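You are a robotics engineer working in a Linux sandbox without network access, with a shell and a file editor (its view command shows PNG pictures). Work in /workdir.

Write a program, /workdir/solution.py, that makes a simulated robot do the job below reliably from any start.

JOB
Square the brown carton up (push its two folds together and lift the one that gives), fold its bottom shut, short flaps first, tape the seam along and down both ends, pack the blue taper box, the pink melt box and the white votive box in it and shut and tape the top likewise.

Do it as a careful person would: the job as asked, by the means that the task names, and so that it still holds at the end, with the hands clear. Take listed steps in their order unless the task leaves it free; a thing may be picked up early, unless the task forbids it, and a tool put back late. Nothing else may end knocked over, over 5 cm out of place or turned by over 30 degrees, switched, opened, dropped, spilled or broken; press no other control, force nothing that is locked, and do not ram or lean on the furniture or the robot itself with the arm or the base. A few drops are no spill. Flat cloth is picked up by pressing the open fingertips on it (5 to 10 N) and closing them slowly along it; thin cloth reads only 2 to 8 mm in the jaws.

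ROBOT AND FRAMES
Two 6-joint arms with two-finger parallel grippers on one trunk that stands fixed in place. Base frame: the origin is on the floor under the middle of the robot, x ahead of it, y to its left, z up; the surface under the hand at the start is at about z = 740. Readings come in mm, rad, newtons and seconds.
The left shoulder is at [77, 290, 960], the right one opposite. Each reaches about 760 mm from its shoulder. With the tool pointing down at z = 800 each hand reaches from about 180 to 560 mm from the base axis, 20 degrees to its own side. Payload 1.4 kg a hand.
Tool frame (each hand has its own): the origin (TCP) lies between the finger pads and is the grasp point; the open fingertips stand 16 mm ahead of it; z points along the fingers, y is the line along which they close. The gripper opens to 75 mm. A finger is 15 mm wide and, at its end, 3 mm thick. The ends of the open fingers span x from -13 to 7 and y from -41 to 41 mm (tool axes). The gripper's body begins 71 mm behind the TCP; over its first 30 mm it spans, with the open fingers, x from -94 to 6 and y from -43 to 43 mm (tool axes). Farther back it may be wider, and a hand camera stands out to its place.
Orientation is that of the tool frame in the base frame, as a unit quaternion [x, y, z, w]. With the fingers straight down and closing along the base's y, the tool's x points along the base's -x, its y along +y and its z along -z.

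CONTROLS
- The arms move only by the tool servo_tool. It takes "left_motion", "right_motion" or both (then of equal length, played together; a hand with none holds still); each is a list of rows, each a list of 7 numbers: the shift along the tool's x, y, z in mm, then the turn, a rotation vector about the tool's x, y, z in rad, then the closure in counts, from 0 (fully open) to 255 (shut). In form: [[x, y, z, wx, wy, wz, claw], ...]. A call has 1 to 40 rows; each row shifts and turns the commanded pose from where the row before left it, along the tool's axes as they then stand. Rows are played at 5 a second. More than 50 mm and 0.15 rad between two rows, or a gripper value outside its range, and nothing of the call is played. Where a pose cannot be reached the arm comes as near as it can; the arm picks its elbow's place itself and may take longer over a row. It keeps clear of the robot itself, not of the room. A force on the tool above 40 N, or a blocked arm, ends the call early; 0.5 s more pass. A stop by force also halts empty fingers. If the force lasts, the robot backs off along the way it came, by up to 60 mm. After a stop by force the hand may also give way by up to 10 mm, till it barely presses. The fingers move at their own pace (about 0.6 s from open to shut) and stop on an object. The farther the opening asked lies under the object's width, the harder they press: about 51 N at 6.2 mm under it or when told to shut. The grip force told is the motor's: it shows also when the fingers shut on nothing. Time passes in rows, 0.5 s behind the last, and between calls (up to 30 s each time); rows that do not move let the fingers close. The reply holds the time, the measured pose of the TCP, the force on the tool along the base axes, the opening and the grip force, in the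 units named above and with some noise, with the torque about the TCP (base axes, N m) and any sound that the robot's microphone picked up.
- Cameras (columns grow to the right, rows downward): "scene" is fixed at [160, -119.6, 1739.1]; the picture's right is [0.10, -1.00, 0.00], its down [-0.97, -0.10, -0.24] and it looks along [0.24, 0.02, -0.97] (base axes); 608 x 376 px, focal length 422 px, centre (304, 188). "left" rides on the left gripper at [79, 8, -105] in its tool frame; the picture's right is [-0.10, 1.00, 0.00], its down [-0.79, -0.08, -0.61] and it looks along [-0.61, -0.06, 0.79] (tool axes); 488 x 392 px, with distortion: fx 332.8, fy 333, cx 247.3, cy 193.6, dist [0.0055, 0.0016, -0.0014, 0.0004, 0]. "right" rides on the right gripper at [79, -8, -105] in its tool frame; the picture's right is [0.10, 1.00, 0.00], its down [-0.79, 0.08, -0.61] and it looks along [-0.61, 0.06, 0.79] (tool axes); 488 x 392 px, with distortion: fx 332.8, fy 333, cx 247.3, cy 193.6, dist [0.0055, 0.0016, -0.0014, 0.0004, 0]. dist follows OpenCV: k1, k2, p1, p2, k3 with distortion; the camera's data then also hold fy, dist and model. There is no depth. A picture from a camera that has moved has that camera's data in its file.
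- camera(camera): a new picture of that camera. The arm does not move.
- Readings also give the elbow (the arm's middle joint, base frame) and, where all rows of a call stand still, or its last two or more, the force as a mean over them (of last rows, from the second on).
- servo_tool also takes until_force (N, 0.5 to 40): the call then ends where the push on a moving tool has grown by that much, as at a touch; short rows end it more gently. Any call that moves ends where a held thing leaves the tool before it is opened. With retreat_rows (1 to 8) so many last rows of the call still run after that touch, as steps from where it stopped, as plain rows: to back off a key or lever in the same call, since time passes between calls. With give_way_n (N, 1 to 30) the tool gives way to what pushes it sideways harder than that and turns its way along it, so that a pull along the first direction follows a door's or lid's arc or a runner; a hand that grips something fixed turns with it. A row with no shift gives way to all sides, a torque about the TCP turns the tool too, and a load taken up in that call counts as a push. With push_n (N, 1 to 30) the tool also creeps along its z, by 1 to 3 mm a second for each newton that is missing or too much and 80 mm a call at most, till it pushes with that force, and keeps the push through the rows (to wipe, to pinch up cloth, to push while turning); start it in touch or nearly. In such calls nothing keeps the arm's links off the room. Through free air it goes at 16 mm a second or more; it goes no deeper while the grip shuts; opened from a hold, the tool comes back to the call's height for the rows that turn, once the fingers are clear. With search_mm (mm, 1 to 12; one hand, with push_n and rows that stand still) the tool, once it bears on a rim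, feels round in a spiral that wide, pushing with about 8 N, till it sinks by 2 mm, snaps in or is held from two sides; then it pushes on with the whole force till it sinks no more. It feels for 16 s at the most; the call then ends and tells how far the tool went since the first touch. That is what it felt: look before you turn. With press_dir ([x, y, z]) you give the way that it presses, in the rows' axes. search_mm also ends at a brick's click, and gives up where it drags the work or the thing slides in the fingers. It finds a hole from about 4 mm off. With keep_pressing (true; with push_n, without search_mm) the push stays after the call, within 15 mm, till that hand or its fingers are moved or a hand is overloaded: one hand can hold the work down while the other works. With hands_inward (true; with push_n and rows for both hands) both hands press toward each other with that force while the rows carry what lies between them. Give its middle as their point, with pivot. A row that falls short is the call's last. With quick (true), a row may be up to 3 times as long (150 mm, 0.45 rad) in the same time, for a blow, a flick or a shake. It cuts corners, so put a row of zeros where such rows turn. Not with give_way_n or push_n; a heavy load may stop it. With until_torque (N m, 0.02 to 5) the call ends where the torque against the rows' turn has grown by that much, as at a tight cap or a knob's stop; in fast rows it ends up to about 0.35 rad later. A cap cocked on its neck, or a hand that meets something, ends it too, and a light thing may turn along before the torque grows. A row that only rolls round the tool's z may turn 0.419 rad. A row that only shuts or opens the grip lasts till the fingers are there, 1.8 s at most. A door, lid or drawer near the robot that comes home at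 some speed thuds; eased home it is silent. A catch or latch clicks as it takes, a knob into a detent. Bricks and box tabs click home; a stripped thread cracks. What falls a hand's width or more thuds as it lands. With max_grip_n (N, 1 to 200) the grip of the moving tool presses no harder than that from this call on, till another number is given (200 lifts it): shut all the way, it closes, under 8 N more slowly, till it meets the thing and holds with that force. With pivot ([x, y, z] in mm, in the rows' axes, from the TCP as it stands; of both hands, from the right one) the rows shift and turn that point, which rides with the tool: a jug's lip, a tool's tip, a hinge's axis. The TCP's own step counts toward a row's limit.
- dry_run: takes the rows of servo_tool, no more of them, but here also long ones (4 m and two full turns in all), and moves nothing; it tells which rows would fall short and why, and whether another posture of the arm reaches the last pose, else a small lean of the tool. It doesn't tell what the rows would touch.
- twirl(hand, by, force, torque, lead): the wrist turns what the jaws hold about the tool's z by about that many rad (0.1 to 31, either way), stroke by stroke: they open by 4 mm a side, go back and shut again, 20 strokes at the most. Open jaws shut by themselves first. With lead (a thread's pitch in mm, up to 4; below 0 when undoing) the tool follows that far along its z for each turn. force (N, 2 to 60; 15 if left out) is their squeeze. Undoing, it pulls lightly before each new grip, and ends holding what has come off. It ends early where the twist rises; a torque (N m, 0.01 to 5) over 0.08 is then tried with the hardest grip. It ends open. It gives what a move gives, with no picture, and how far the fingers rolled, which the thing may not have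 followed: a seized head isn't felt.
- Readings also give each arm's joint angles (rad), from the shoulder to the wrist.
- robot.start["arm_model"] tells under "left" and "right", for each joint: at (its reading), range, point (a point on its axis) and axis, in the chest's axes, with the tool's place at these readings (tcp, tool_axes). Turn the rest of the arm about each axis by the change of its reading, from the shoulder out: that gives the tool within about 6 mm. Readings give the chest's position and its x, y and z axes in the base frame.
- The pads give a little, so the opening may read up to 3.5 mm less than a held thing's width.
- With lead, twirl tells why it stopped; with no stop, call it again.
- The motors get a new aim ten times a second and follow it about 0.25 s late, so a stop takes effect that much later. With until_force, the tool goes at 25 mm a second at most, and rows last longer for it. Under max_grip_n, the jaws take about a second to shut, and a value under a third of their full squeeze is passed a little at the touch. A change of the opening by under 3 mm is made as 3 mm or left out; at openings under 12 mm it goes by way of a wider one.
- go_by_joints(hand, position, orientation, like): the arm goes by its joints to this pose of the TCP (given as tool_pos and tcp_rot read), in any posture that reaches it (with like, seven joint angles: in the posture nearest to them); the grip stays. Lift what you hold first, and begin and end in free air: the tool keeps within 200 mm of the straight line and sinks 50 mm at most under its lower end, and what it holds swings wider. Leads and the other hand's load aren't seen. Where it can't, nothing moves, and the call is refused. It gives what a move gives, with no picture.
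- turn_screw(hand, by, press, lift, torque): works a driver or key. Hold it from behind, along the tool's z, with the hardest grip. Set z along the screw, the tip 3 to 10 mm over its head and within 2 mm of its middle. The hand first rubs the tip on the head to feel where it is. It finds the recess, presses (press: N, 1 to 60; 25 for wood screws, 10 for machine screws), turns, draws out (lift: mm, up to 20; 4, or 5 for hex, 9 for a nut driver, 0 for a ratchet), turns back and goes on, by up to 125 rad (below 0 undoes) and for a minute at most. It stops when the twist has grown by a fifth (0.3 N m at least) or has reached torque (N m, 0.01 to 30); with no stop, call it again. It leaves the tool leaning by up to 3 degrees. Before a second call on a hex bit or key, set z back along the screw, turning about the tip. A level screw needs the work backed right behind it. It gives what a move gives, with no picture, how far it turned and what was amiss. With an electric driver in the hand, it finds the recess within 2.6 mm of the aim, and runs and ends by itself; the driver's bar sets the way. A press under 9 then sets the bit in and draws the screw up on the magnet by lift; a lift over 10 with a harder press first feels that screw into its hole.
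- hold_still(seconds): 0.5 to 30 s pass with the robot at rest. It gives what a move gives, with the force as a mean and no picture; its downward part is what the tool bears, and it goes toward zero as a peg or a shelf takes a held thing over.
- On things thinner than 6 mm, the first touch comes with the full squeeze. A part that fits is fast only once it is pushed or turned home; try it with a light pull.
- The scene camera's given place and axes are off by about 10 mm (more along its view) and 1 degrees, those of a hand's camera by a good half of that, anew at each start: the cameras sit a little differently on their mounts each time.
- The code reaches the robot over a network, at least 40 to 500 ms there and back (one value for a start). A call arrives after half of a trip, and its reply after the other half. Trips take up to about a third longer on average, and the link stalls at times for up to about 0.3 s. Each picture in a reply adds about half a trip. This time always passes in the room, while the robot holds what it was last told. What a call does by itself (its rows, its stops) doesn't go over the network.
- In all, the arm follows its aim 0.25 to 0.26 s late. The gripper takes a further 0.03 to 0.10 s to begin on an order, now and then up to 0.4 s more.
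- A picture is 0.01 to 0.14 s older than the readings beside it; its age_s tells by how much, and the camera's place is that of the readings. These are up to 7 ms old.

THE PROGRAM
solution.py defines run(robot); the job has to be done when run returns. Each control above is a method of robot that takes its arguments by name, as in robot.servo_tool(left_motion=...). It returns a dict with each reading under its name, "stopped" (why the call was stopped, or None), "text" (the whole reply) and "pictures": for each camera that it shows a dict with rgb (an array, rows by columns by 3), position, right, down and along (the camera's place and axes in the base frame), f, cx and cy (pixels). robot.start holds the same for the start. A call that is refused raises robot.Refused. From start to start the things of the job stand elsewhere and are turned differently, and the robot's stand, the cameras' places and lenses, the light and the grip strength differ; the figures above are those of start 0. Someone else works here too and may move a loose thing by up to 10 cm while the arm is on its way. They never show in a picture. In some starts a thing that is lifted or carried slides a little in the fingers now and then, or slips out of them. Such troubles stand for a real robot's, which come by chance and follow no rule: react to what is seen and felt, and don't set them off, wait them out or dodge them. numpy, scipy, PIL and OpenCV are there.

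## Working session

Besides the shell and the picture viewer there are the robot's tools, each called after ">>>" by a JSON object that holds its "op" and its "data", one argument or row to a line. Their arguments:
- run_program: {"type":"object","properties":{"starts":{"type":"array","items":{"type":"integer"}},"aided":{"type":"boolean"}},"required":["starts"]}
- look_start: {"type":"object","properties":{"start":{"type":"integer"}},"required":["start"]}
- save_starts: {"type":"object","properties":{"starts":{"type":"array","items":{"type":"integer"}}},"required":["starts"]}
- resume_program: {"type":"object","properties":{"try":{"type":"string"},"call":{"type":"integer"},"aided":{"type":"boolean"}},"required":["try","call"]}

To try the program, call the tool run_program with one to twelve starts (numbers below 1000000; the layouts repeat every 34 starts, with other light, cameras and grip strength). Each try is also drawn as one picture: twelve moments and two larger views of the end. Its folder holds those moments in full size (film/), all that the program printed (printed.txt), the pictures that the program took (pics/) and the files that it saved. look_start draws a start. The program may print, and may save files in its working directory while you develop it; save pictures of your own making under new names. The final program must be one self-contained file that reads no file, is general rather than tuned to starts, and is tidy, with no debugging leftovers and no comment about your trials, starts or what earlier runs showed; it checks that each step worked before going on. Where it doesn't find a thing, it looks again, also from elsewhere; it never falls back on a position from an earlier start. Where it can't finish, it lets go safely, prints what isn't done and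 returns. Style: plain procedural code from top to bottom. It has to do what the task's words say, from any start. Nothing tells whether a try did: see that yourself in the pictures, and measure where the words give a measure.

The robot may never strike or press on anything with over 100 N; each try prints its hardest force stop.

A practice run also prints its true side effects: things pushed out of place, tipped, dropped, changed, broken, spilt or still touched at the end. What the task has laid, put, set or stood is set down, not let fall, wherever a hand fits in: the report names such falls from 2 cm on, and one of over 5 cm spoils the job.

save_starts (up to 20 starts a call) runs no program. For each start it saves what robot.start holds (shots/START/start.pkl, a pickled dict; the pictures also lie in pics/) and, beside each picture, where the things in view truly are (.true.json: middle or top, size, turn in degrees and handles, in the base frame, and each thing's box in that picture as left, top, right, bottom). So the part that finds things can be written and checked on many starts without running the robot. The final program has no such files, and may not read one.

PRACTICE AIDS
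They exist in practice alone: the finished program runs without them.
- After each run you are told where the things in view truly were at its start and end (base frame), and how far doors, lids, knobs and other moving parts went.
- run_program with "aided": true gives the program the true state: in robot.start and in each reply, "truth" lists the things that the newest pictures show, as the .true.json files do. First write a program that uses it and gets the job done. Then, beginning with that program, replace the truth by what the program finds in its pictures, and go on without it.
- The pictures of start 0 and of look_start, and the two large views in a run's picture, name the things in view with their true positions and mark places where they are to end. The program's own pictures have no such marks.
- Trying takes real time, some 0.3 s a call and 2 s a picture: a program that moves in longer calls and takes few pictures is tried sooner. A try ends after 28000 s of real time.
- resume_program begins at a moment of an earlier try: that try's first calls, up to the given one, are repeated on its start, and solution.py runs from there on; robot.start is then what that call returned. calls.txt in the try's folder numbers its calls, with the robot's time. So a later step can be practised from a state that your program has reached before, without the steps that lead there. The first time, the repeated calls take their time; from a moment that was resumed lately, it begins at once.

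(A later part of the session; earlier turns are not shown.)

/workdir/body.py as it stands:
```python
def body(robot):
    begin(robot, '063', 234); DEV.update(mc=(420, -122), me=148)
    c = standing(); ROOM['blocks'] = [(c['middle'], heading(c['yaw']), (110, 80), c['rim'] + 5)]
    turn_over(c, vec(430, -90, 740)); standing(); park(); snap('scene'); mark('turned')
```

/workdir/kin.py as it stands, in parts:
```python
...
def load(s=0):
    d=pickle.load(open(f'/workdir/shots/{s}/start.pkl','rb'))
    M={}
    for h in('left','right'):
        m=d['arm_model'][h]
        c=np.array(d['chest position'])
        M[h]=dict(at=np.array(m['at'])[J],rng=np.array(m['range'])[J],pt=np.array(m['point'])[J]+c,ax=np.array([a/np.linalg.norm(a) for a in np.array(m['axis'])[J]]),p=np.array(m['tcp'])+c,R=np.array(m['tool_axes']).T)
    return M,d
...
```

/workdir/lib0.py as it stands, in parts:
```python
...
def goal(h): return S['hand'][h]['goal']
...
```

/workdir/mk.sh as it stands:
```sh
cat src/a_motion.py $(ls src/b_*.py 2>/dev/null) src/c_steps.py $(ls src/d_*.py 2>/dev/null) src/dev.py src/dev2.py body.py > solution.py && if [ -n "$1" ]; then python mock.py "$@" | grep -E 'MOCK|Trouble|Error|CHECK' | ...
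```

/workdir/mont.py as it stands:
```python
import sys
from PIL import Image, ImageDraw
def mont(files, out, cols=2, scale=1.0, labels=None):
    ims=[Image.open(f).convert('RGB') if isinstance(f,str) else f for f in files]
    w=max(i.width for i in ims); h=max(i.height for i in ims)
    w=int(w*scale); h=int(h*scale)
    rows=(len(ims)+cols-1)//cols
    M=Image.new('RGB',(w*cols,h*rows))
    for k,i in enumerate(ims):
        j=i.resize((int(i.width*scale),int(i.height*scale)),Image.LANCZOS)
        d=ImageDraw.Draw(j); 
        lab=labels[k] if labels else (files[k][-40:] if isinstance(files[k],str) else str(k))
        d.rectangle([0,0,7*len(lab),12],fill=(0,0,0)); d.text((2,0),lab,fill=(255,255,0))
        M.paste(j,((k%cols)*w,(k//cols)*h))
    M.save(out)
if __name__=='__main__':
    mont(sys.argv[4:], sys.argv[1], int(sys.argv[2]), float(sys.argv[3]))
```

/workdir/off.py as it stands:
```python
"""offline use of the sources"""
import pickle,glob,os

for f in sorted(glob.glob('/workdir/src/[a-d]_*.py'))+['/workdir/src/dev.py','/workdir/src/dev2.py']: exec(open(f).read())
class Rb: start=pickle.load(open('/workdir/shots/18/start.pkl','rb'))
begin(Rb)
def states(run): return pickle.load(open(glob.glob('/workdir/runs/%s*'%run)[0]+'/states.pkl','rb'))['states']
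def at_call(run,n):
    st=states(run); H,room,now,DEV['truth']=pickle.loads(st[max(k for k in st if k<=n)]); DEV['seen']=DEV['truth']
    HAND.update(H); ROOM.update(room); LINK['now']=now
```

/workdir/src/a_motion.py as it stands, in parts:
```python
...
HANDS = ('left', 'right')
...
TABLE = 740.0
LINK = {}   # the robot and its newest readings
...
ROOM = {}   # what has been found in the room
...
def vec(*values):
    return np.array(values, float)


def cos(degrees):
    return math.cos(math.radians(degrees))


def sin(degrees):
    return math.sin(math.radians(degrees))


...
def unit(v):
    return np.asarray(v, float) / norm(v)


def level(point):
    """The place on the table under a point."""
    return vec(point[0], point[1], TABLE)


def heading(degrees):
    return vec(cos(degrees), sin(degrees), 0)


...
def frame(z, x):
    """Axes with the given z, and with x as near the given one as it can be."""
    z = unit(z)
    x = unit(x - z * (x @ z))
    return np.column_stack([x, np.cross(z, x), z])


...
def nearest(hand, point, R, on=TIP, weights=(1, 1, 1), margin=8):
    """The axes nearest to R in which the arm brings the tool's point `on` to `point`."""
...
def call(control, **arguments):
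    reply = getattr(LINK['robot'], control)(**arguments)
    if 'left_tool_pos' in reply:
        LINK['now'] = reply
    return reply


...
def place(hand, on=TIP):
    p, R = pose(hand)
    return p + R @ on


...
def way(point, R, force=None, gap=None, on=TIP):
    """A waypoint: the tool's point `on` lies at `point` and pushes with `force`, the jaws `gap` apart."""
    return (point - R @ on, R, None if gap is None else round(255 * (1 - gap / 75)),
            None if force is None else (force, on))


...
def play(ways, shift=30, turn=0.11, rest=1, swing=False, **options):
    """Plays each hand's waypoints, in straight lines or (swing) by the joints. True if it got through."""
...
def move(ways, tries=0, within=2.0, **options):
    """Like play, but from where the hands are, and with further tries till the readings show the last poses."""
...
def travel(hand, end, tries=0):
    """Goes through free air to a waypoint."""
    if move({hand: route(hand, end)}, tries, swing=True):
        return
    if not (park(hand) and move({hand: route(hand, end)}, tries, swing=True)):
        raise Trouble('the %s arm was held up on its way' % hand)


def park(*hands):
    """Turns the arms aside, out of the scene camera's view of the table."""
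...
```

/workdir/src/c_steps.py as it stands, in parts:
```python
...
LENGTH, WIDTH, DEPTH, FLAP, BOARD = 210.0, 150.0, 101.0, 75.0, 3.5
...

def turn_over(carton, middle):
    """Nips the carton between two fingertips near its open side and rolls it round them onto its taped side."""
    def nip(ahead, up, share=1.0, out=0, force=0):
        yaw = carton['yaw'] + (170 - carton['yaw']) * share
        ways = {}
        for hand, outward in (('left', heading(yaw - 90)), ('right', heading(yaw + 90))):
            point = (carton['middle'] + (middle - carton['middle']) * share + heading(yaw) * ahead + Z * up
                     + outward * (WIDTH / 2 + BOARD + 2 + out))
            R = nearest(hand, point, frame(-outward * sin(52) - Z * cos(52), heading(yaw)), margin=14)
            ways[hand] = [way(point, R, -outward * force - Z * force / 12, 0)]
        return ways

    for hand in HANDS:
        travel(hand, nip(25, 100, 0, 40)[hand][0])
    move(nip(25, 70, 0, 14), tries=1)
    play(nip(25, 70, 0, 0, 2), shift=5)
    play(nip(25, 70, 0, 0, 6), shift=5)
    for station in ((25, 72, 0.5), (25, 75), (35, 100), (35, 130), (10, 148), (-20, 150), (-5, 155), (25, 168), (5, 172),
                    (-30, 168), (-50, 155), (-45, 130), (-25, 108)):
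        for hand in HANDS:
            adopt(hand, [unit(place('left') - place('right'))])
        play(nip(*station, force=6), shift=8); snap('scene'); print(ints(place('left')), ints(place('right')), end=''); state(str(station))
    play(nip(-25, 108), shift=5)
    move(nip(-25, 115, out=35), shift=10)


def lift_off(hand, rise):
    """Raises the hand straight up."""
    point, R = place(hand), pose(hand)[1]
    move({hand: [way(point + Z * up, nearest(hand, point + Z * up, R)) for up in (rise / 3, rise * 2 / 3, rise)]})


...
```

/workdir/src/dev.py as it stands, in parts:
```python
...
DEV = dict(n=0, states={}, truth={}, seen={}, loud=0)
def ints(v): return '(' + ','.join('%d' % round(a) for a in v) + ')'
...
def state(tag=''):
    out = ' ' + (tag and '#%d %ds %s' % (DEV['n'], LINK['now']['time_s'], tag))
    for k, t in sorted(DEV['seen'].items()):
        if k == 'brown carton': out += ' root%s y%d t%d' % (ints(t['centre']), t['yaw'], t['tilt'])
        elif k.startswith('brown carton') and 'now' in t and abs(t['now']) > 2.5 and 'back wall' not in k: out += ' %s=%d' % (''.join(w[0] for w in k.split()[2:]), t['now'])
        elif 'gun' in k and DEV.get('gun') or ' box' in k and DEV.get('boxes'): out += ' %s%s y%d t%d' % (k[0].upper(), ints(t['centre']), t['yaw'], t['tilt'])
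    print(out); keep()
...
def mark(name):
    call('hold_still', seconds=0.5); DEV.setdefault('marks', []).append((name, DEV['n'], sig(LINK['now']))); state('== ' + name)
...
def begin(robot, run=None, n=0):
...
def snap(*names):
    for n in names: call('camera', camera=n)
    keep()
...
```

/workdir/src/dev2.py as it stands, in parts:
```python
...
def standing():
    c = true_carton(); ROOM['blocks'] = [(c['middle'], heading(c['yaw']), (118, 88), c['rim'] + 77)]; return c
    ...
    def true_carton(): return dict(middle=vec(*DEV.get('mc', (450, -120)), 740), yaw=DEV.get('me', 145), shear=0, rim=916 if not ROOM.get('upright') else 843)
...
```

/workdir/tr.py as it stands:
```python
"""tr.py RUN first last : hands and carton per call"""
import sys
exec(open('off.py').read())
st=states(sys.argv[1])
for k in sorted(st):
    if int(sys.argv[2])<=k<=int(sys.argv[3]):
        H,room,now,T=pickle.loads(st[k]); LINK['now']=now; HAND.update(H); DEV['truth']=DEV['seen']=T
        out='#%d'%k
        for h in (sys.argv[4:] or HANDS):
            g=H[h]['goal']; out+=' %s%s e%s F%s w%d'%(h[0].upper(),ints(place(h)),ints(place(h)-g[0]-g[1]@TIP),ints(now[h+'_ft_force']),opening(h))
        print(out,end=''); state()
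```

>>> {"op": "resume_program", "data": {
  "try": "063_start28",
  "call": 234,
  "aided": true
}}

```text
start 28: the program ran to its end; ended at 578 s after 37 calls; force stops 0; side effects: none; picture: runs/067_start28/film.png
truly, at the start (base frame, mm): brown carton middle [408.0, -63.0, 742.0], turned -90.0 degrees; blue taper box middle [382.0, 196.0, 753.0], turned -5.0 degrees; brown carton inside top [363.0, -63.0, 818.0], turned -90.0 degrees; pink melt box middle [396.0, 113.0, 757.0], turned -6.0 degrees; white votive box middle [555.0, 207.0, 760.0], turned 157.0 degrees; brown carton front bottom flap middle [319.0, -64.0, 742.0], turned to 0.0 degrees (shut 90.0, open 0.0); brown carton left bottom flap middle [322.0, -33.0, 748.0], turned to 0.0 degrees (shut 90.0, open 0.0); brown carton left wall middle [407.0, -33.0, 748.0], turned to 2.0 degrees (shut 90.0, open 0.0); brown carton back bottom flap middle [319.0, -213.0, 751.0], turned to 0.0 degrees (shut 90.0, open 0.0); purple wax rosette middle [398.0, 336.0, 766.0], turned 132.0 degrees; brown carton back wall middle [408.0, -213.0, 751.0], turned to 178.0 degrees (shut 90.0, open 0.0); teal wax rosette middle [458.0, 336.0, 766.0], turned -154.0 degrees; pink wax bloom middle [398.0, 394.0, 766.0], turned 95.0 degrees; brown carton left top flap middle [492.0, -33.0, 748.0], turned to 0.0 degrees (shut 90.0, open 0.0); brown carton front top flap middle [496.0, -63.0, 742.0], turned to 0.0 degrees (shut 90.0, open 0.0); plant board middle [458.0, 365.0, 750.0], turned -90.0 degrees
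truly, at the end (base frame, mm): blue taper box middle [382.0, 196.0, 753.0], turned -5.0 degrees; pink melt box middle [393.0, 125.0, 757.0], turned 4.0 degrees; white votive box middle [555.0, 207.0, 760.0], turned 157.0 degrees; green tape gun middle [422.0, -445.0, 769.0], turned 70.0 degrees; pink wax bloom middle [398.0, 394.0, 766.0], turned 95.0 degrees
truly, parts that move: brown carton front bottom flap turns from 90 (shut) to 0 (open) degrees: 0 at the start, 0 to 90.3 on the way, 90.3 at the end; brown carton left bottom flap turns from 90 (shut) to 0 (open) degrees: 0 at the start, 0 to 90 on the way, 89.9 at the end; brown carton left wall turns from 90 (shut) to 0 (open) degrees: 2 at the start, 2 to 2 on the way, 2 at the end; brown carton back bottom flap turns from 90 (shut) to 0 (open) degrees: 0 at the start, 0 to 90 on the way, 89.7 at the end; brown carton back wall turns from 90 (shut) to 0 (open) degrees: 178 at the start, 90.8 to 178 on the way, 90.8 at the end; brown carton left top flap turns from 90 (shut) to 0 (open) degrees: 0 at the start, 0 to 0 on the way, 0 at the end; brown carton front top flap turns from 90 (shut) to 0 (open) degrees: 0 at the start, 0 to 11.8 on the way, 11.8 at the end; brown carton right bottom flap turns from 90 (shut) to 0 (open) degrees: 90 at the start, 89.9 to 90 on the way, 89.9 at the end
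(424,-24,801) (373,-167,813) #242 537s (25, 72, 0.5) root(463,-34,866) y159 t90 bbf=90 fbf=90 ftf=3 lbf=90 rbf=90 rw=89
(420,-10,820) (391,-159,814) #244 539s (25, 75) root(455,-13,866) y170 t90 bbf=90 fbf=90 lbf=90 rbf=90 rw=89
(409,-9,840) (378,-157,834) #246 541s (35, 100) root(452,-11,874) y170 t88 bbf=89 fbf=90 lbf=90 rbf=90 rw=89
(408,-9,869) (384,-159,870) #248 543s (35, 130) root(446,-12,866) y170 t90 bbf=89 fbf=90 lbf=90 rbf=90 rw=89
(435,-14,903) (407,-163,891) #250 545s (10, 148) root(461,-14,867) y170 t90 bbf=89 fbf=90 lbf=90 rbf=90 rw=89
(464,-18,891) (435,-168,891) #252 547s (-20, 150) root(489,-19,866) y170 t90 bbf=89 fbf=90 lbf=90 rbf=90 rw=89
(447,-16,881) (426,-165,891) #254 549s (-5, 155) root(489,-19,866) y170 t90 bbf=89 fbf=90 lbf=90 rbf=90 rw=89
(418,-10,907) (394,-160,909) #256 552s (25, 168) root(488,-18,866) y170 t90 bbf=89 fbf=90 lbf=89 rbf=89 rw=89
(435,-21,932) (408,-160,915) #258 554s (5, 172) root(491,-17,866) y169 t90 bbf=89 fbf=90 lbf=89 rbf=89 rw=89
(469,-30,919) (446,-163,910) #260 556s (-30, 168) root(497,-12,866) y168 t90 bbf=89 fbf=90 lbf=89 rbf=89 rw=89
(488,-39,917) (468,-166,897) #262 559s (-50, 155) root(502,-12,866) y168 t90 bbf=89 fbf=90 lbf=89 rbf=89 rw=89
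(486,-43,915) (463,-165,873) #264 561s (-45, 130) root(502,-13,866) y168 t90 bbf=89 fbf=90 lbf=89 rbf=89 rw=89
(485,-41,911) (444,-162,847) #266 565s (-25, 108) root(502,-13,866) y168 t90 bbf=89 fbf=90 lbf=89 rbf=89 rw=89
   #267 stopped in row 2 (left hand): the arm was blocked; the commanded pose is now the measured one
 #271 578s == turned
```

```bash
cd /workdir && python - <<'E'
s=open('/workdir/src/c_steps.py').read()
s=s.replace("nip(25, 70, 0, 14)","nip(25, 80, 0, 14)").replace("nip(25, 70, 0, 0, 2)","nip(25, 80, 0, 0, 2)").replace("nip(25, 70, 0, 0, 6)","nip(25, 80, 0, 0, 12)")
s=s.replace("(25, 72, 0.5), (25, 75), (35, 100)","(25, 81, 0.5), (25, 82), (35, 105)").replace("force=6), shift=8); snap('scene'); print(ints(place('left')), ints(place('right')), end='')","force=12), shift=8); snap('scene'); print(ints(place('left')), ints(place('right')), ints(LINK['now']['left_ft_force']), ints(LINK['now']['right_ft_force']), end='')")
s=s.replace("-outward * force - Z * force / 12","-outward * force + Z * force / 24")
s=s.replace("(10, 148), (-20, 150), (-5, 155), (25, 168), (5, 172),\n                    (-30, 168), (-50, 155), (-45, 130), (-25, 108)","(10, 153), (-20, 156), (-5, 155), (25, 162), (5, 166),\n                    (-30, 163), (-50, 150), (-45, 125), (-25, 98)").replace("nip(-25, 108)","nip(-25, 98)").replace("nip(-25, 115,","nip(-25, 105,")
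open('/workdir/src/c_steps.py','w').write(s)
E
sh mk.sh 063 234
```

```text
CHECK #236 apart 181 shelf 38 margin 2 turn_over:629
MOCK END, time 571
```

>>> {"op": "resume_program", "data": {
  "try": "063_start28",
  "call": 234,
  "aided": true
}}

```text
start 28: the program ran to its end; ended at 578 s after 37 calls; force stops 0; side effects: none; picture: runs/068_start28/film.png
truly, at the start (base frame, mm): brown carton middle [408.0, -63.0, 742.0], turned -90.0 degrees; blue taper box middle [382.0, 196.0, 753.0], turned -5.0 degrees; brown carton inside top [363.0, -63.0, 818.0], turned -90.0 degrees; pink melt box middle [396.0, 113.0, 757.0], turned -6.0 degrees; white votive box middle [555.0, 207.0, 760.0], turned 157.0 degrees; brown carton front bottom flap middle [319.0, -64.0, 742.0], turned to 0.0 degrees (shut 90.0, open 0.0); brown carton left bottom flap middle [322.0, -33.0, 748.0], turned to 0.0 degrees (shut 90.0, open 0.0); brown carton left wall middle [407.0, -33.0, 748.0], turned to 2.0 degrees (shut 90.0, open 0.0); brown carton back bottom flap middle [319.0, -213.0, 751.0], turned to 0.0 degrees (shut 90.0, open 0.0); purple wax rosette middle [398.0, 336.0, 766.0], turned 132.0 degrees; brown carton back wall middle [408.0, -213.0, 751.0], turned to 178.0 degrees (shut 90.0, open 0.0); teal wax rosette middle [458.0, 336.0, 766.0], turned -154.0 degrees; pink wax bloom middle [398.0, 394.0, 766.0], turned 95.0 degrees; brown carton left top flap middle [492.0, -33.0, 748.0], turned to 0.0 degrees (shut 90.0, open 0.0); brown carton front top flap middle [496.0, -63.0, 742.0], turned to 0.0 degrees (shut 90.0, open 0.0); plant board middle [458.0, 365.0, 750.0], turned -90.0 degrees
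truly, at the end (base frame, mm): brown carton middle [503.0, -23.0, 792.0], turned 10.0 degrees; blue taper box middle [382.0, 196.0, 753.0], turned -5.0 degrees; brown carton inside top [516.0, -99.0, 748.0], turned 10.0 degrees; pink melt box middle [393.0, 126.0, 757.0], turned 4.0 degrees; white votive box middle [555.0, 207.0, 760.0], turned 157.0 degrees; pink wax bloom middle [398.0, 394.0, 766.0], turned 95.0 degrees; green tape gun middle [422.0, -445.0, 769.0], turned 70.0 degrees; yellow wax bloom middle [398.0, 786.0, 766.0], turned -53.0 degrees; concrete candle trough middle [478.0, 590.0, 763.0], turned -90.0 degrees; purple wax rosette middle [398.0, 336.0, 766.0], turned 132.0 degrees; orange wax rosette middle [398.0, 844.0, 766.0], turned -90.0 degrees; wooden tube wick middle [458.0, 786.0, 771.0], turned -90.0 degrees
truly, parts that move: brown carton front bottom flap turns from 90 (shut) to 0 (open) degrees: 0 at the start, 0 to 90.3 on the way, 90.2 at the end; brown carton left bottom flap turns from 90 (shut) to 0 (open) degrees: 0 at the start, 0 to 90 on the way, 89.9 at the end; brown carton left wall turns from 90 (shut) to 0 (open) degrees: 2 at the start, 2 to 89.2 on the way, 89.2 at the end; brown carton back bottom flap turns from 90 (shut) to 0 (open) degrees: 0 at the start, 0 to 90 on the way, 89.8 at the end; brown carton back wall turns from 90 (shut) to 0 (open) degrees: 178 at the start, 90.8 to 178 on the way, 90.8 at the end; brown carton left top flap turns from 90 (shut) to 0 (open) degrees: 0 at the start, 0 to 3.1 on the way, 1.2 at the end; brown carton front top flap turns from 90 (shut) to 0 (open) degrees: 0 at the start, -0.7 to 5.2 on the way, 0.8 at the end; brown carton right bottom flap turns from 90 (shut) to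 0 (open) degrees: 90 at the start, 89.9 to 90 on the way, 89.9 at the end
(423,-27,815) (376,-167,824) (10,7,-2) (-6,-9,1) #242 537s (25, 81, 0.5) root(454,-31,867) y159 t90 bbf=90 fbf=90 lbf=90 rbf=90 rw=89
(415,-10,820) (393,-157,824) (7,9,-3) (-4,-10,1) #244 539s (25, 82) root(446,-12,872) y168 t92 bbf=90 fbf=90 lbf=90 rbf=90 rw=89
(412,-15,863) (370,-155,831) (8,7,0) (4,-11,-4) #246 541s (35, 105) root(441,-33,909) y162 t105 bbf=89 fbf=90 lbf=90 rbf=90 rw=89
(410,-9,858) (383,-155,880) (1,8,-3) (-1,-6,-4) #248 543s (35, 130) root(441,-6,892) y169 t86 bbf=89 fbf=90 rbf=90 rw=89
(432,-19,917) (407,-163,891) (-6,11,2) (-8,-6,-1) #250 546s (10, 153) root(472,-21,922) y179 t99 bbf=89 fbf=90 rbf=90 rw=89
(464,-19,895) (437,-166,899) (-8,10,0) (-7,-6,-1) #252 548s (-20, 156) root(504,-21,894) y169 t89 bbf=89 fbf=90 ltf=3 rbf=90 rw=89
(442,-15,866) (425,-161,899) (10,6,-2) (4,-10,0) #254 550s (-5, 155) root(497,-20,853) y34 t81 lw=89 rw=89
(420,-11,917) (392,-157,898) (9,5,2) (5,-9,-1) #256 552s (25, 162) root(466,-12,864) y-18 t93 bbf=89 fbf=90 ftf=3 lbf=89 lw=89 rw=89
(431,-26,919) (412,-150,920) (-8,3,0) (-6,1,0) #258 554s (5, 166) root(486,-6,792) y-9 t90 bbf=89 fbf=90 lbf=89 lw=89 rbf=89 rw=89
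(467,-39,910) (446,-150,909) (-5,2,0) (-7,1,0) #260 557s (-30, 163) root(489,-1,792) y-12 t90 bbf=89 fbf=90 lbf=89 lw=89 rbf=89 rw=89
(486,-46,904) (473,-152,892) (-10,3,1) (-4,-1,1) #262 559s (-50, 150) root(491,3,792) y-13 t90 bbf=89 fbf=90 lbf=89 lw=89 rbf=89 rw=89
(484,-52,904) (462,-151,869) (5,-1,14) (1,-1,2) #264 561s (-45, 125) root(491,3,792) y-13 t90 bbf=89 fbf=90 ftf=5 lbf=89 lw=89 rbf=89 rw=89
(485,-49,902) (444,-151,842) (5,-2,22) (4,0,-2) #266 565s (-25, 98) root(491,3,792) y-13 t89 bbf=89 fbf=90 ftf=3 lbf=89 lw=89 rbf=89 rw=89
 #271 577s == turned root(503,-23,792) y10 t90
```

```bash
cd /workdir && python - <<'E'
s=open('/workdir/src/c_steps.py').read()
a=s.index("def turn_over"); b=s.index("def lift_off")
s=s[:a]+'''def quarter_turn(point, yaw, goal):
    """Nips the carton's long walls between the fingertips of both hands and tips its top toward the robot.

    The point between the fingertips goes from `point` to `goal`.
    """
    def nip(share, up, pitch, out=0, force=0):
        along = heading(yaw + (172 - yaw) * share)
        middle = level(point + (goal - point) * share) + Z * up
        back = Z * sin(pitch) + along * cos(pitch)
        ways = {}
        for hand, outward in (('left', np.cross(along, Z)), ('right', np.cross(Z, along))):
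            tip = middle + outward * (WIDTH / 2 + BOARD + 3 + out)
            R = frame(-outward * cos(30) - back * sin(30), back)
            ways[hand] = way(tip, nearest(hand, tip, R, margin=10) if share < 1 else R, -outward * force + Z * force / 16, 30)
        return ways

    def path(*stations):
        return {hand: [nip(*station)[hand] for station in stations] for hand in HANDS}

    def show(tag): snap('scene'); print(ints(place('left')), ints(place('right')), ints(LINK['now']['left_ft_force']), ints(LINK['now']['right_ft_force']), end=''); state(tag)
    first, last = point[2] - TABLE, goal[2] - TABLE
    for hand in HANDS:
        travel(hand, nip(0, first + 25, 90, 35)[hand])
    move(path((0, first, 90, 12)), tries=1); show('at')
    play(path((0, first, 90, 0, 2), (0, first, 90, 0, 9)), shift=5); show('nipped')
    for station in ((0.5, first + 2, 95), (1, first + 4, 100), (1, 150, 95), (1, 160, 70), (1, 160, 45), (1, 145, 22), (1, last + 20, 20), (1, last - 4, 20)):
        play(path((*station, 0, 9)), shift=8, turn=0.07); show(str(station))
    play(path((1, last, 20)), shift=5)
    move(path((1, last + 10, 30, 25)), shift=10); show('free')


'''+s[b:]
open('/workdir/src/c_steps.py','w').write(s)
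E
cat > body.py <<'E'
def body(robot):
    begin(robot, '063', 234); DEV.update(mc=(420, -122), me=148)
    c = standing(); ROOM['blocks'] = [(c['middle'], heading(c['yaw']), (110, 80), c['rim'] + 5)]
    quarter_turn(c['middle'] + Z * 93, c['yaw'], vec(450, -90, 740 + 108)); mark('lying'); ROOM['blocks'] = []
    quarter_turn(vec(450, -90, 740 + 108), 172, vec(450, -90, 740 + 87))
    standing(); park(); snap('scene'); mark('turned')
E
sh mk.sh 063 234
```

```text
MOCK: out of reach left [506.9  18.4 879.7] 3.665853674177112
CHECK #236 apart 179 shelf 81 margin 1 quarter_turn:638
MOCK END, time 590
```

>>> {"op": "resume_program", "data": {
  "try": "063_start28",
  "call": 234,
  "aided": true
}}

```text
start 28: the program ran to its end; ended at 601 s after 56 calls; force stops 0; side effects: none; picture: runs/069_start28/film.png
truly, at the start (base frame, mm): brown carton middle [408.0, -63.0, 742.0], turned -90.0 degrees; blue taper box middle [382.0, 196.0, 753.0], turned -5.0 degrees; brown carton inside top [363.0, -63.0, 818.0], turned -90.0 degrees; pink melt box middle [396.0, 113.0, 757.0], turned -6.0 degrees; white votive box middle [555.0, 207.0, 760.0], turned 157.0 degrees; brown carton front bottom flap middle [319.0, -64.0, 742.0], turned to 0.0 degrees (shut 90.0, open 0.0); brown carton left bottom flap middle [322.0, -33.0, 748.0], turned to 0.0 degrees (shut 90.0, open 0.0); brown carton left wall middle [407.0, -33.0, 748.0], turned to 2.0 degrees (shut 90.0, open 0.0); brown carton back bottom flap middle [319.0, -213.0, 751.0], turned to 0.0 degrees (shut 90.0, open 0.0); purple wax rosette middle [398.0, 336.0, 766.0], turned 132.0 degrees; brown carton back wall middle [408.0, -213.0, 751.0], turned to 178.0 degrees (shut 90.0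, open 0.0); teal wax rosette middle [458.0, 336.0, 766.0], turned -154.0 degrees; pink wax bloom middle [398.0, 394.0, 766.0], turned 95.0 degrees; brown carton left top flap middle [492.0, -33.0, 748.0], turned to 0.0 degrees (shut 90.0, open 0.0); brown carton front top flap middle [496.0, -63.0, 742.0], turned to 0.0 degrees (shut 90.0, open 0.0); plant board middle [458.0, 365.0, 750.0], turned -90.0 degrees
truly, at the end (base frame, mm): brown carton middle [492.0, -14.0, 866.0], turned 173.0 degrees; blue taper box middle [382.0, 196.0, 753.0], turned -5.0 degrees; brown carton inside top [483.0, -90.0, 911.0], turned 173.0 degrees; pink melt box middle [393.0, 125.0, 757.0], turned 4.0 degrees; white votive box middle [555.0, 207.0, 760.0], turned 157.0 degrees; pink wax bloom middle [398.0, 394.0, 766.0], turned 95.0 degrees; green tape gun middle [422.0, -445.0, 769.0], turned 70.0 degrees; yellow wax bloom middle [398.0, 786.0, 766.0], turned -53.0 degrees; concrete candle trough middle [478.0, 590.0, 763.0], turned -90.0 degrees; purple wax rosette middle [398.0, 336.0, 766.0], turned 132.0 degrees; orange wax rosette middle [398.0, 844.0, 766.0], turned -90.0 degrees; wooden tube wick middle [458.0, 786.0, 771.0], turned -90.0 degrees
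truly, parts that move: brown carton front bottom flap turns from 90 (shut) to 0 (open) degrees: 0 at the start, 0 to 90.3 on the way, 90.2 at the end; brown carton left bottom flap turns from 90 (shut) to 0 (open) degrees: 0 at the start, 0 to 90 on the way, 89.9 at the end; brown carton left wall turns from 90 (shut) to 0 (open) degrees: 2 at the start, 2 to 2 on the way, 2 at the end; brown carton back bottom flap turns from 90 (shut) to 0 (open) degrees: 0 at the start, 0 to 90 on the way, 89.7 at the end; brown carton back wall turns from 90 (shut) to 0 (open) degrees: 178 at the start, 90.8 to 178 on the way, 90.8 at the end; brown carton left top flap turns from 90 (shut) to 0 (open) degrees: 0 at the start, 0 to 0 on the way, 0 at the end; brown carton front top flap turns from 90 (shut) to 0 (open) degrees: 0 at the start, -0.3 to 1.3 on the way, -0.3 at the end; brown carton right bottom flap turns from 90 (shut) to 0 (open) degrees: 90 at the start, 89.9 to 90 on the way, 89.9 at the end
(1, 150, 95) root(474,-10,866) y172 t90 bbf=89 fbf=90 lbf=90 rbf=90 rw=89
(458,-10,895) (434,-166,902) (7,8,-3) (3,-10,-1) #249 544s (1, 160, 70) root(474,-10,866) y172 t90 bbf=89 fbf=90 lbf=90 rbf=90 rw=89
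(458,-10,895) (433,-166,901) (5,7,-1) (0,-10,0) #251 547s (1, 160, 45) root(474,-10,866) y172 t90 bbf=89 fbf=90 lbf=90 rbf=90 rw=89
(459,-10,899) (432,-166,890) (0,9,5) (-1,-9,4) #253 549s (1, 145, 22) root(475,-10,866) y172 t90 bbf=89 fbf=90 lbf=90 rbf=90 rw=89
(463,-11,899) (437,-167,888) (-5,12,8) (-6,-9,8) #255 551s (1, np.float64(128.0), 20) root(479,-10,866) y172 t90 bbf=89 fbf=90 lbf=89 rbf=89 rw=89
(467,-12,880) (440,-168,866) (-2,10,8) (-4,-9,7) #257 553s (1, np.float64(104.0), 20) root(483,-11,866) y172 t90 bbf=89 fbf=90 lbf=89 rbf=89 rw=89
(461,19,839) (436,-196,853) (2,-2,-4) (-1,2,-3) #260 556s free root(483,-12,866) y172 t90 bbf=89 fbf=90 lbf=89 rbf=89 rw=89
 #261 558s == lying root(483,-12,866) y172 t90 bbf=89 fbf=90 lbf=89 rbf=89 rw=89
(463,4,846) (436,-182,847) (3,0,-1) (-2,2,0) #266 568s at root(483,-12,866) y172 t90 bbf=89 fbf=90 lbf=89 rbf=89 rw=89
(459,-12,847) (437,-169,845) (5,7,-2) (2,-9,-3) #268 570s nipped root(482,-13,866) y172 t90 bbf=89 fbf=90 lbf=89 rbf=89 rw=89
(463,-13,864) (439,-169,853) (-4,8,2) (-7,-6,2) #270 571s (0.5, np.float64(110.0), 95) root(483,-13,870) y172 t91 bbf=89 fbf=90 lbf=89 rbf=89 rw=89
(463,-13,866) (440,-169,856) (-5,7,2) (-7,-6,1) #272 573s (1, np.float64(112.0), 100) root(483,-13,872) y172 t92 bbf=89 fbf=90 lbf=89 rbf=89 rw=89
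(461,-12,889) (438,-168,887) (8,8,-2) (3,-9,-2) #274 575s (1, 150, 95) root(483,-12,869) y172 t91 bbf=89 fbf=90 lbf=89 rbf=89 rw=89
(460,-11,897) (439,-169,899) (7,7,-2) (3,-11,-2) #276 578s (1, 160, 70) root(482,-12,866) y172 t90 bbf=89 fbf=90 lbf=89 rbf=89 rw=89
(460,-12,897) (437,-168,900) (4,8,-2) (0,-9,1) #278 581s (1, 160, 45) root(482,-12,866) y172 t90 bbf=89 fbf=90 lbf=89 rbf=89 rw=89
(459,-11,904) (437,-168,890) (1,9,6) (-1,-9,4) #280 583s (1, 145, 22) root(484,-12,866) y173 t90 bbf=89 fbf=90 lbf=89 rbf=89 rw=89
(465,-14,885) (445,-171,868) (-2,9,8) (-3,-9,7) #282 586s (1, np.float64(107.0), 20) root(491,-14,866) y173 t90 bbf=89 fbf=90 lbf=89 rbf=89 rw=89
(466,-14,860) (445,-171,845) (-2,10,9) (-4,-9,7) #284 588s (1, np.float64(83.0), 20) root(492,-15,866) y173 t90 bbf=89 fbf=90 lbf=89 rbf=89 rw=89
(461,18,818) (439,-196,834) (0,-2,-4) (-1,3,-3) #287 591s free root(492,-14,866) y173 t90 bbf=89 fbf=90 lbf=89 rbf=89 rw=89
 #290 601s == turned root(492,-14,866) y173 t90
```

```bash
cd /workdir && python tr.py 060_start28 41 49 right | cut -c1-200; head -8 runs/069_start28/printed.txt | cut -c1-220; python - <<'E'
import json,glob
t=json.load(open(glob.glob('/workdir/shots/18/pics/*scene.true.json')[0]))
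t=t if isinstance(t,list) else t.get('things',t)
for x in t[:2]: print({k:v for k,v in x.items()})
E
```

```text
#41 R(409,-66,904) e(0,0,0) F(-3,-1,2) w74  root(484,-35,742) y-86 t0 lw=82
#42 R(408,-64,899) e(0,0,0) F(-3,-3,2) w74  root(484,-35,742) y-86 t0 lw=82
#43 R(416,-59,924) e(7,6,17) F(1,0,-3) w2  root(475,-28,752) y-86 t7 bbf=-14 ftf=3 lw=81
#44 R(350,-128,956) e(-2,0,-3) F(-3,-5,-4) w2  root(493,-68,870) y126 t87 bbf=-6 lw=80
#45 R(353,-126,950) e(0,0,5) F(-4,-4,0) w2  root(497,-66,870) y126 t90 lw=79
#46 R(353,-126,946) e(0,0,0) F(-3,-4,-2) w45  root(498,-68,866) y126 t90 bbf=-3 lw=79
#47 R(353,-129,1021) e(-1,-2,1) F(-1,0,-3) w45  root(498,-68,866) y126 t90 bbf=-3 lw=79
#48 R(353,-129,1021) e(0,0,0) F(-1,0,-3) w45  root(498,-68,866) y126 t90 bbf=-3 lw=79 rw=79
#49 R(163,-579,1022) e(1,2,-4) F(2,-4,3) w45  root(498,-68,866) y126 t90 bbf=-3 lw=79 rw=79
(466,-39,819) (365,-198,833) (6,-1,-2) (0,-2,2) #239 532s at root(460,-56,866) y148 t90 bbf=90 fbf=90 lbf=90 rbf=90 rw=89
(467,-59,845) (374,-189,836) (0,8,1) (-7,-7,2) #241 534s nipped root(462,-51,867) y152 t90 bbf=90 fbf=90 lbf=90 rbf=90 rw=89
(457,-31,826) (406,-180,842) (12,5,-4) (-5,-6,2) #243 537s (0.5, np.float64(95.0), 95) root(470,-31,866) y161 t88 bbf=90 fbf=90 lbf=90 rbf=90 rw=89
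(457,-11,828) (439,-168,845) (8,6,-3) (-5,-5,2) #245 539s (1, np.float64(97.0), 100) root(474,-10,866) y172 t88 bbf=90 fbf=90 lbf=90 rbf=90 rw=89
(459,-10,884) (435,-167,890) (6,6,-3) (3,-8,-3) #247 541s (1, 150, 95) root(474,-10,866) y172 t90 bbf=89 fbf=90 lbf=90 rbf=90 rw=89
(458,-10,895) (434,-166,902) (7,8,-3) (3,-10,-1) #249 544s (1, 160, 70) root(474,-10,866) y172 t90 bbf=89 fbf=90 lbf=90 rbf=90 rw=89
(458,-10,895) (433,-166,901) (5,7,-1) (0,-10,0) #251 547s (1, 160, 45) root(474,-10,866) y172 t90 bbf=89 fbf=90 lbf=90 rbf=90 rw=89
(459,-10,899) (432,-166,890) (0,9,5) (-1,-9,4) #253 549s (1, 145, 22) root(475,-10,866) y172 t90 bbf=89 fbf=90 lbf=90 rbf=90 rw=89
{'name': 'brown carton', 'centre': [428.0, -55.0, 742.0], 'size': [210.0, 101.0, 4.0], 'yaw': -90.0, 'tilt': 0, 'foot_top_z': [740.0, 743.0]}
{'name': 'blue taper box', 'centre': [398.0, 200.0, 753.0], 'size': [165.0, 48.0, 26.0], 'yaw': 2.0, 'tilt': 0, 'foot_top_z': [740.0, 766.0], 'box': [173, 82, 250, 139]}
```

```bash
cd /workdir && python mont.py view/m.png 3 0.9 $(ls runs/069_start28/pics/*scene.png | sed -n '2p;5p;8p')
```

```text
(no output)
```

View /workdir/view/m.png

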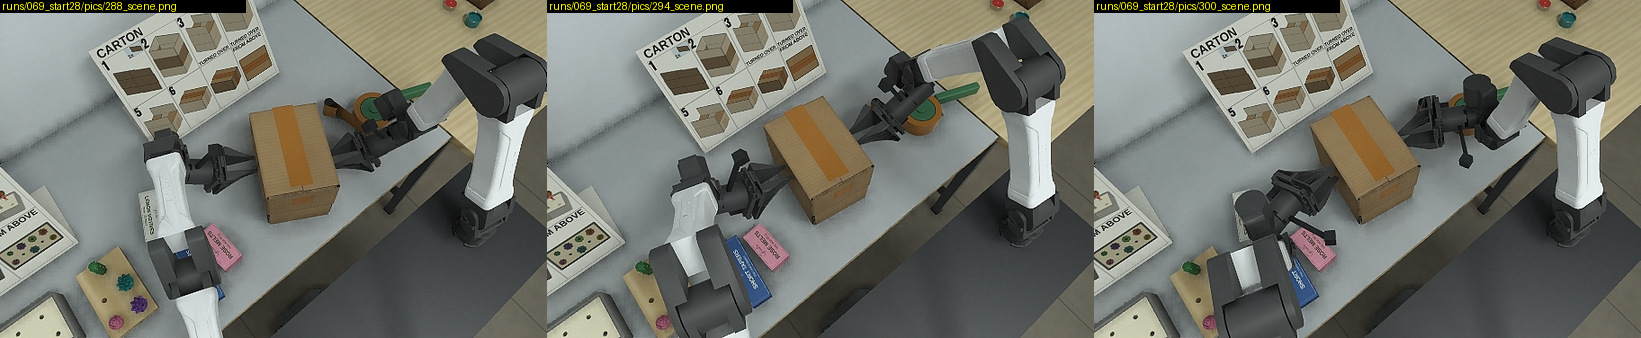

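```bash
cd /workdir && cat > body.py <<'E'
def body(robot):
    begin(robot, '069', 290); DEV.update(mc=(483, -90), me=173)
    def trial(tag, tilt, gap, force, roll=0, up=100, shift=8, built=False):
        snap('scene'); c = true_carton(); along = heading(c['yaw'] if c['yaw'] > 90 else 172)
        ROOM['blocks'] = [(c['middle'], along, (110, 80), 920)]
        def nip(up, out=0, force=0):
            ways = {}
            for hand, outward in (('left', np.cross(along, Z)), ('right', np.cross(Z, along))):
                tip = c['middle'] + Z * up + outward * (WIDTH / 2 + BOARD + 3 + out)
                back = unit(Z + along * 0.4) if tilt < 20 else Z
                R = frame(-outward * cos(tilt) - back * sin(tilt), Z * cos(roll) + along * sin(roll))
                ways[hand] = [way(tip, R, -outward * force, gap)]
            return ways
        def show(t): snap('scene'); print('  ', t, ints(place('left')), ints(place('right')), ints(LINK['now']['left_ft_force']), ints(LINK['now']['right_ft_force']), ints(DEV['truth']['brown carton']['centre']), DEV['truth']['brown carton']['tilt'])
        print(tag)
        for hand in HANDS: travel(hand, nip(up + 10, 30)[hand][0])
        move(nip(up, 10), tries=1)
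        play(nip(up, 0, 2), shift=5); play(nip(up, 0, force), shift=5); show('nipped')
        play(nip(up + 20, 0, force), shift=shift); show('+20')
        play(nip(up + 40, 0, force), shift=shift); show('+40')
        call('hold_still', seconds=2); show('wait')
        play(nip(up, 0, force), shift=shift); show('0')
        play(nip(up, 0, 0), shift=5); move(nip(up + 10, 30))
    trial('slow', 30, 30, 9, shift=2)
    trial('tilt12 shut', 12, 0, 9)
    trial('tilt45', 45, 30, 9)
    trial('tilt30 14N', 30, 50, 14)
    park()
E
sh mk.sh 069 290
```

```text
route:390 <- travel:414 <- trial:948 <- body:957 <- run:875 Trouble('a pose is out of reach')
MOCK END, time 631
```

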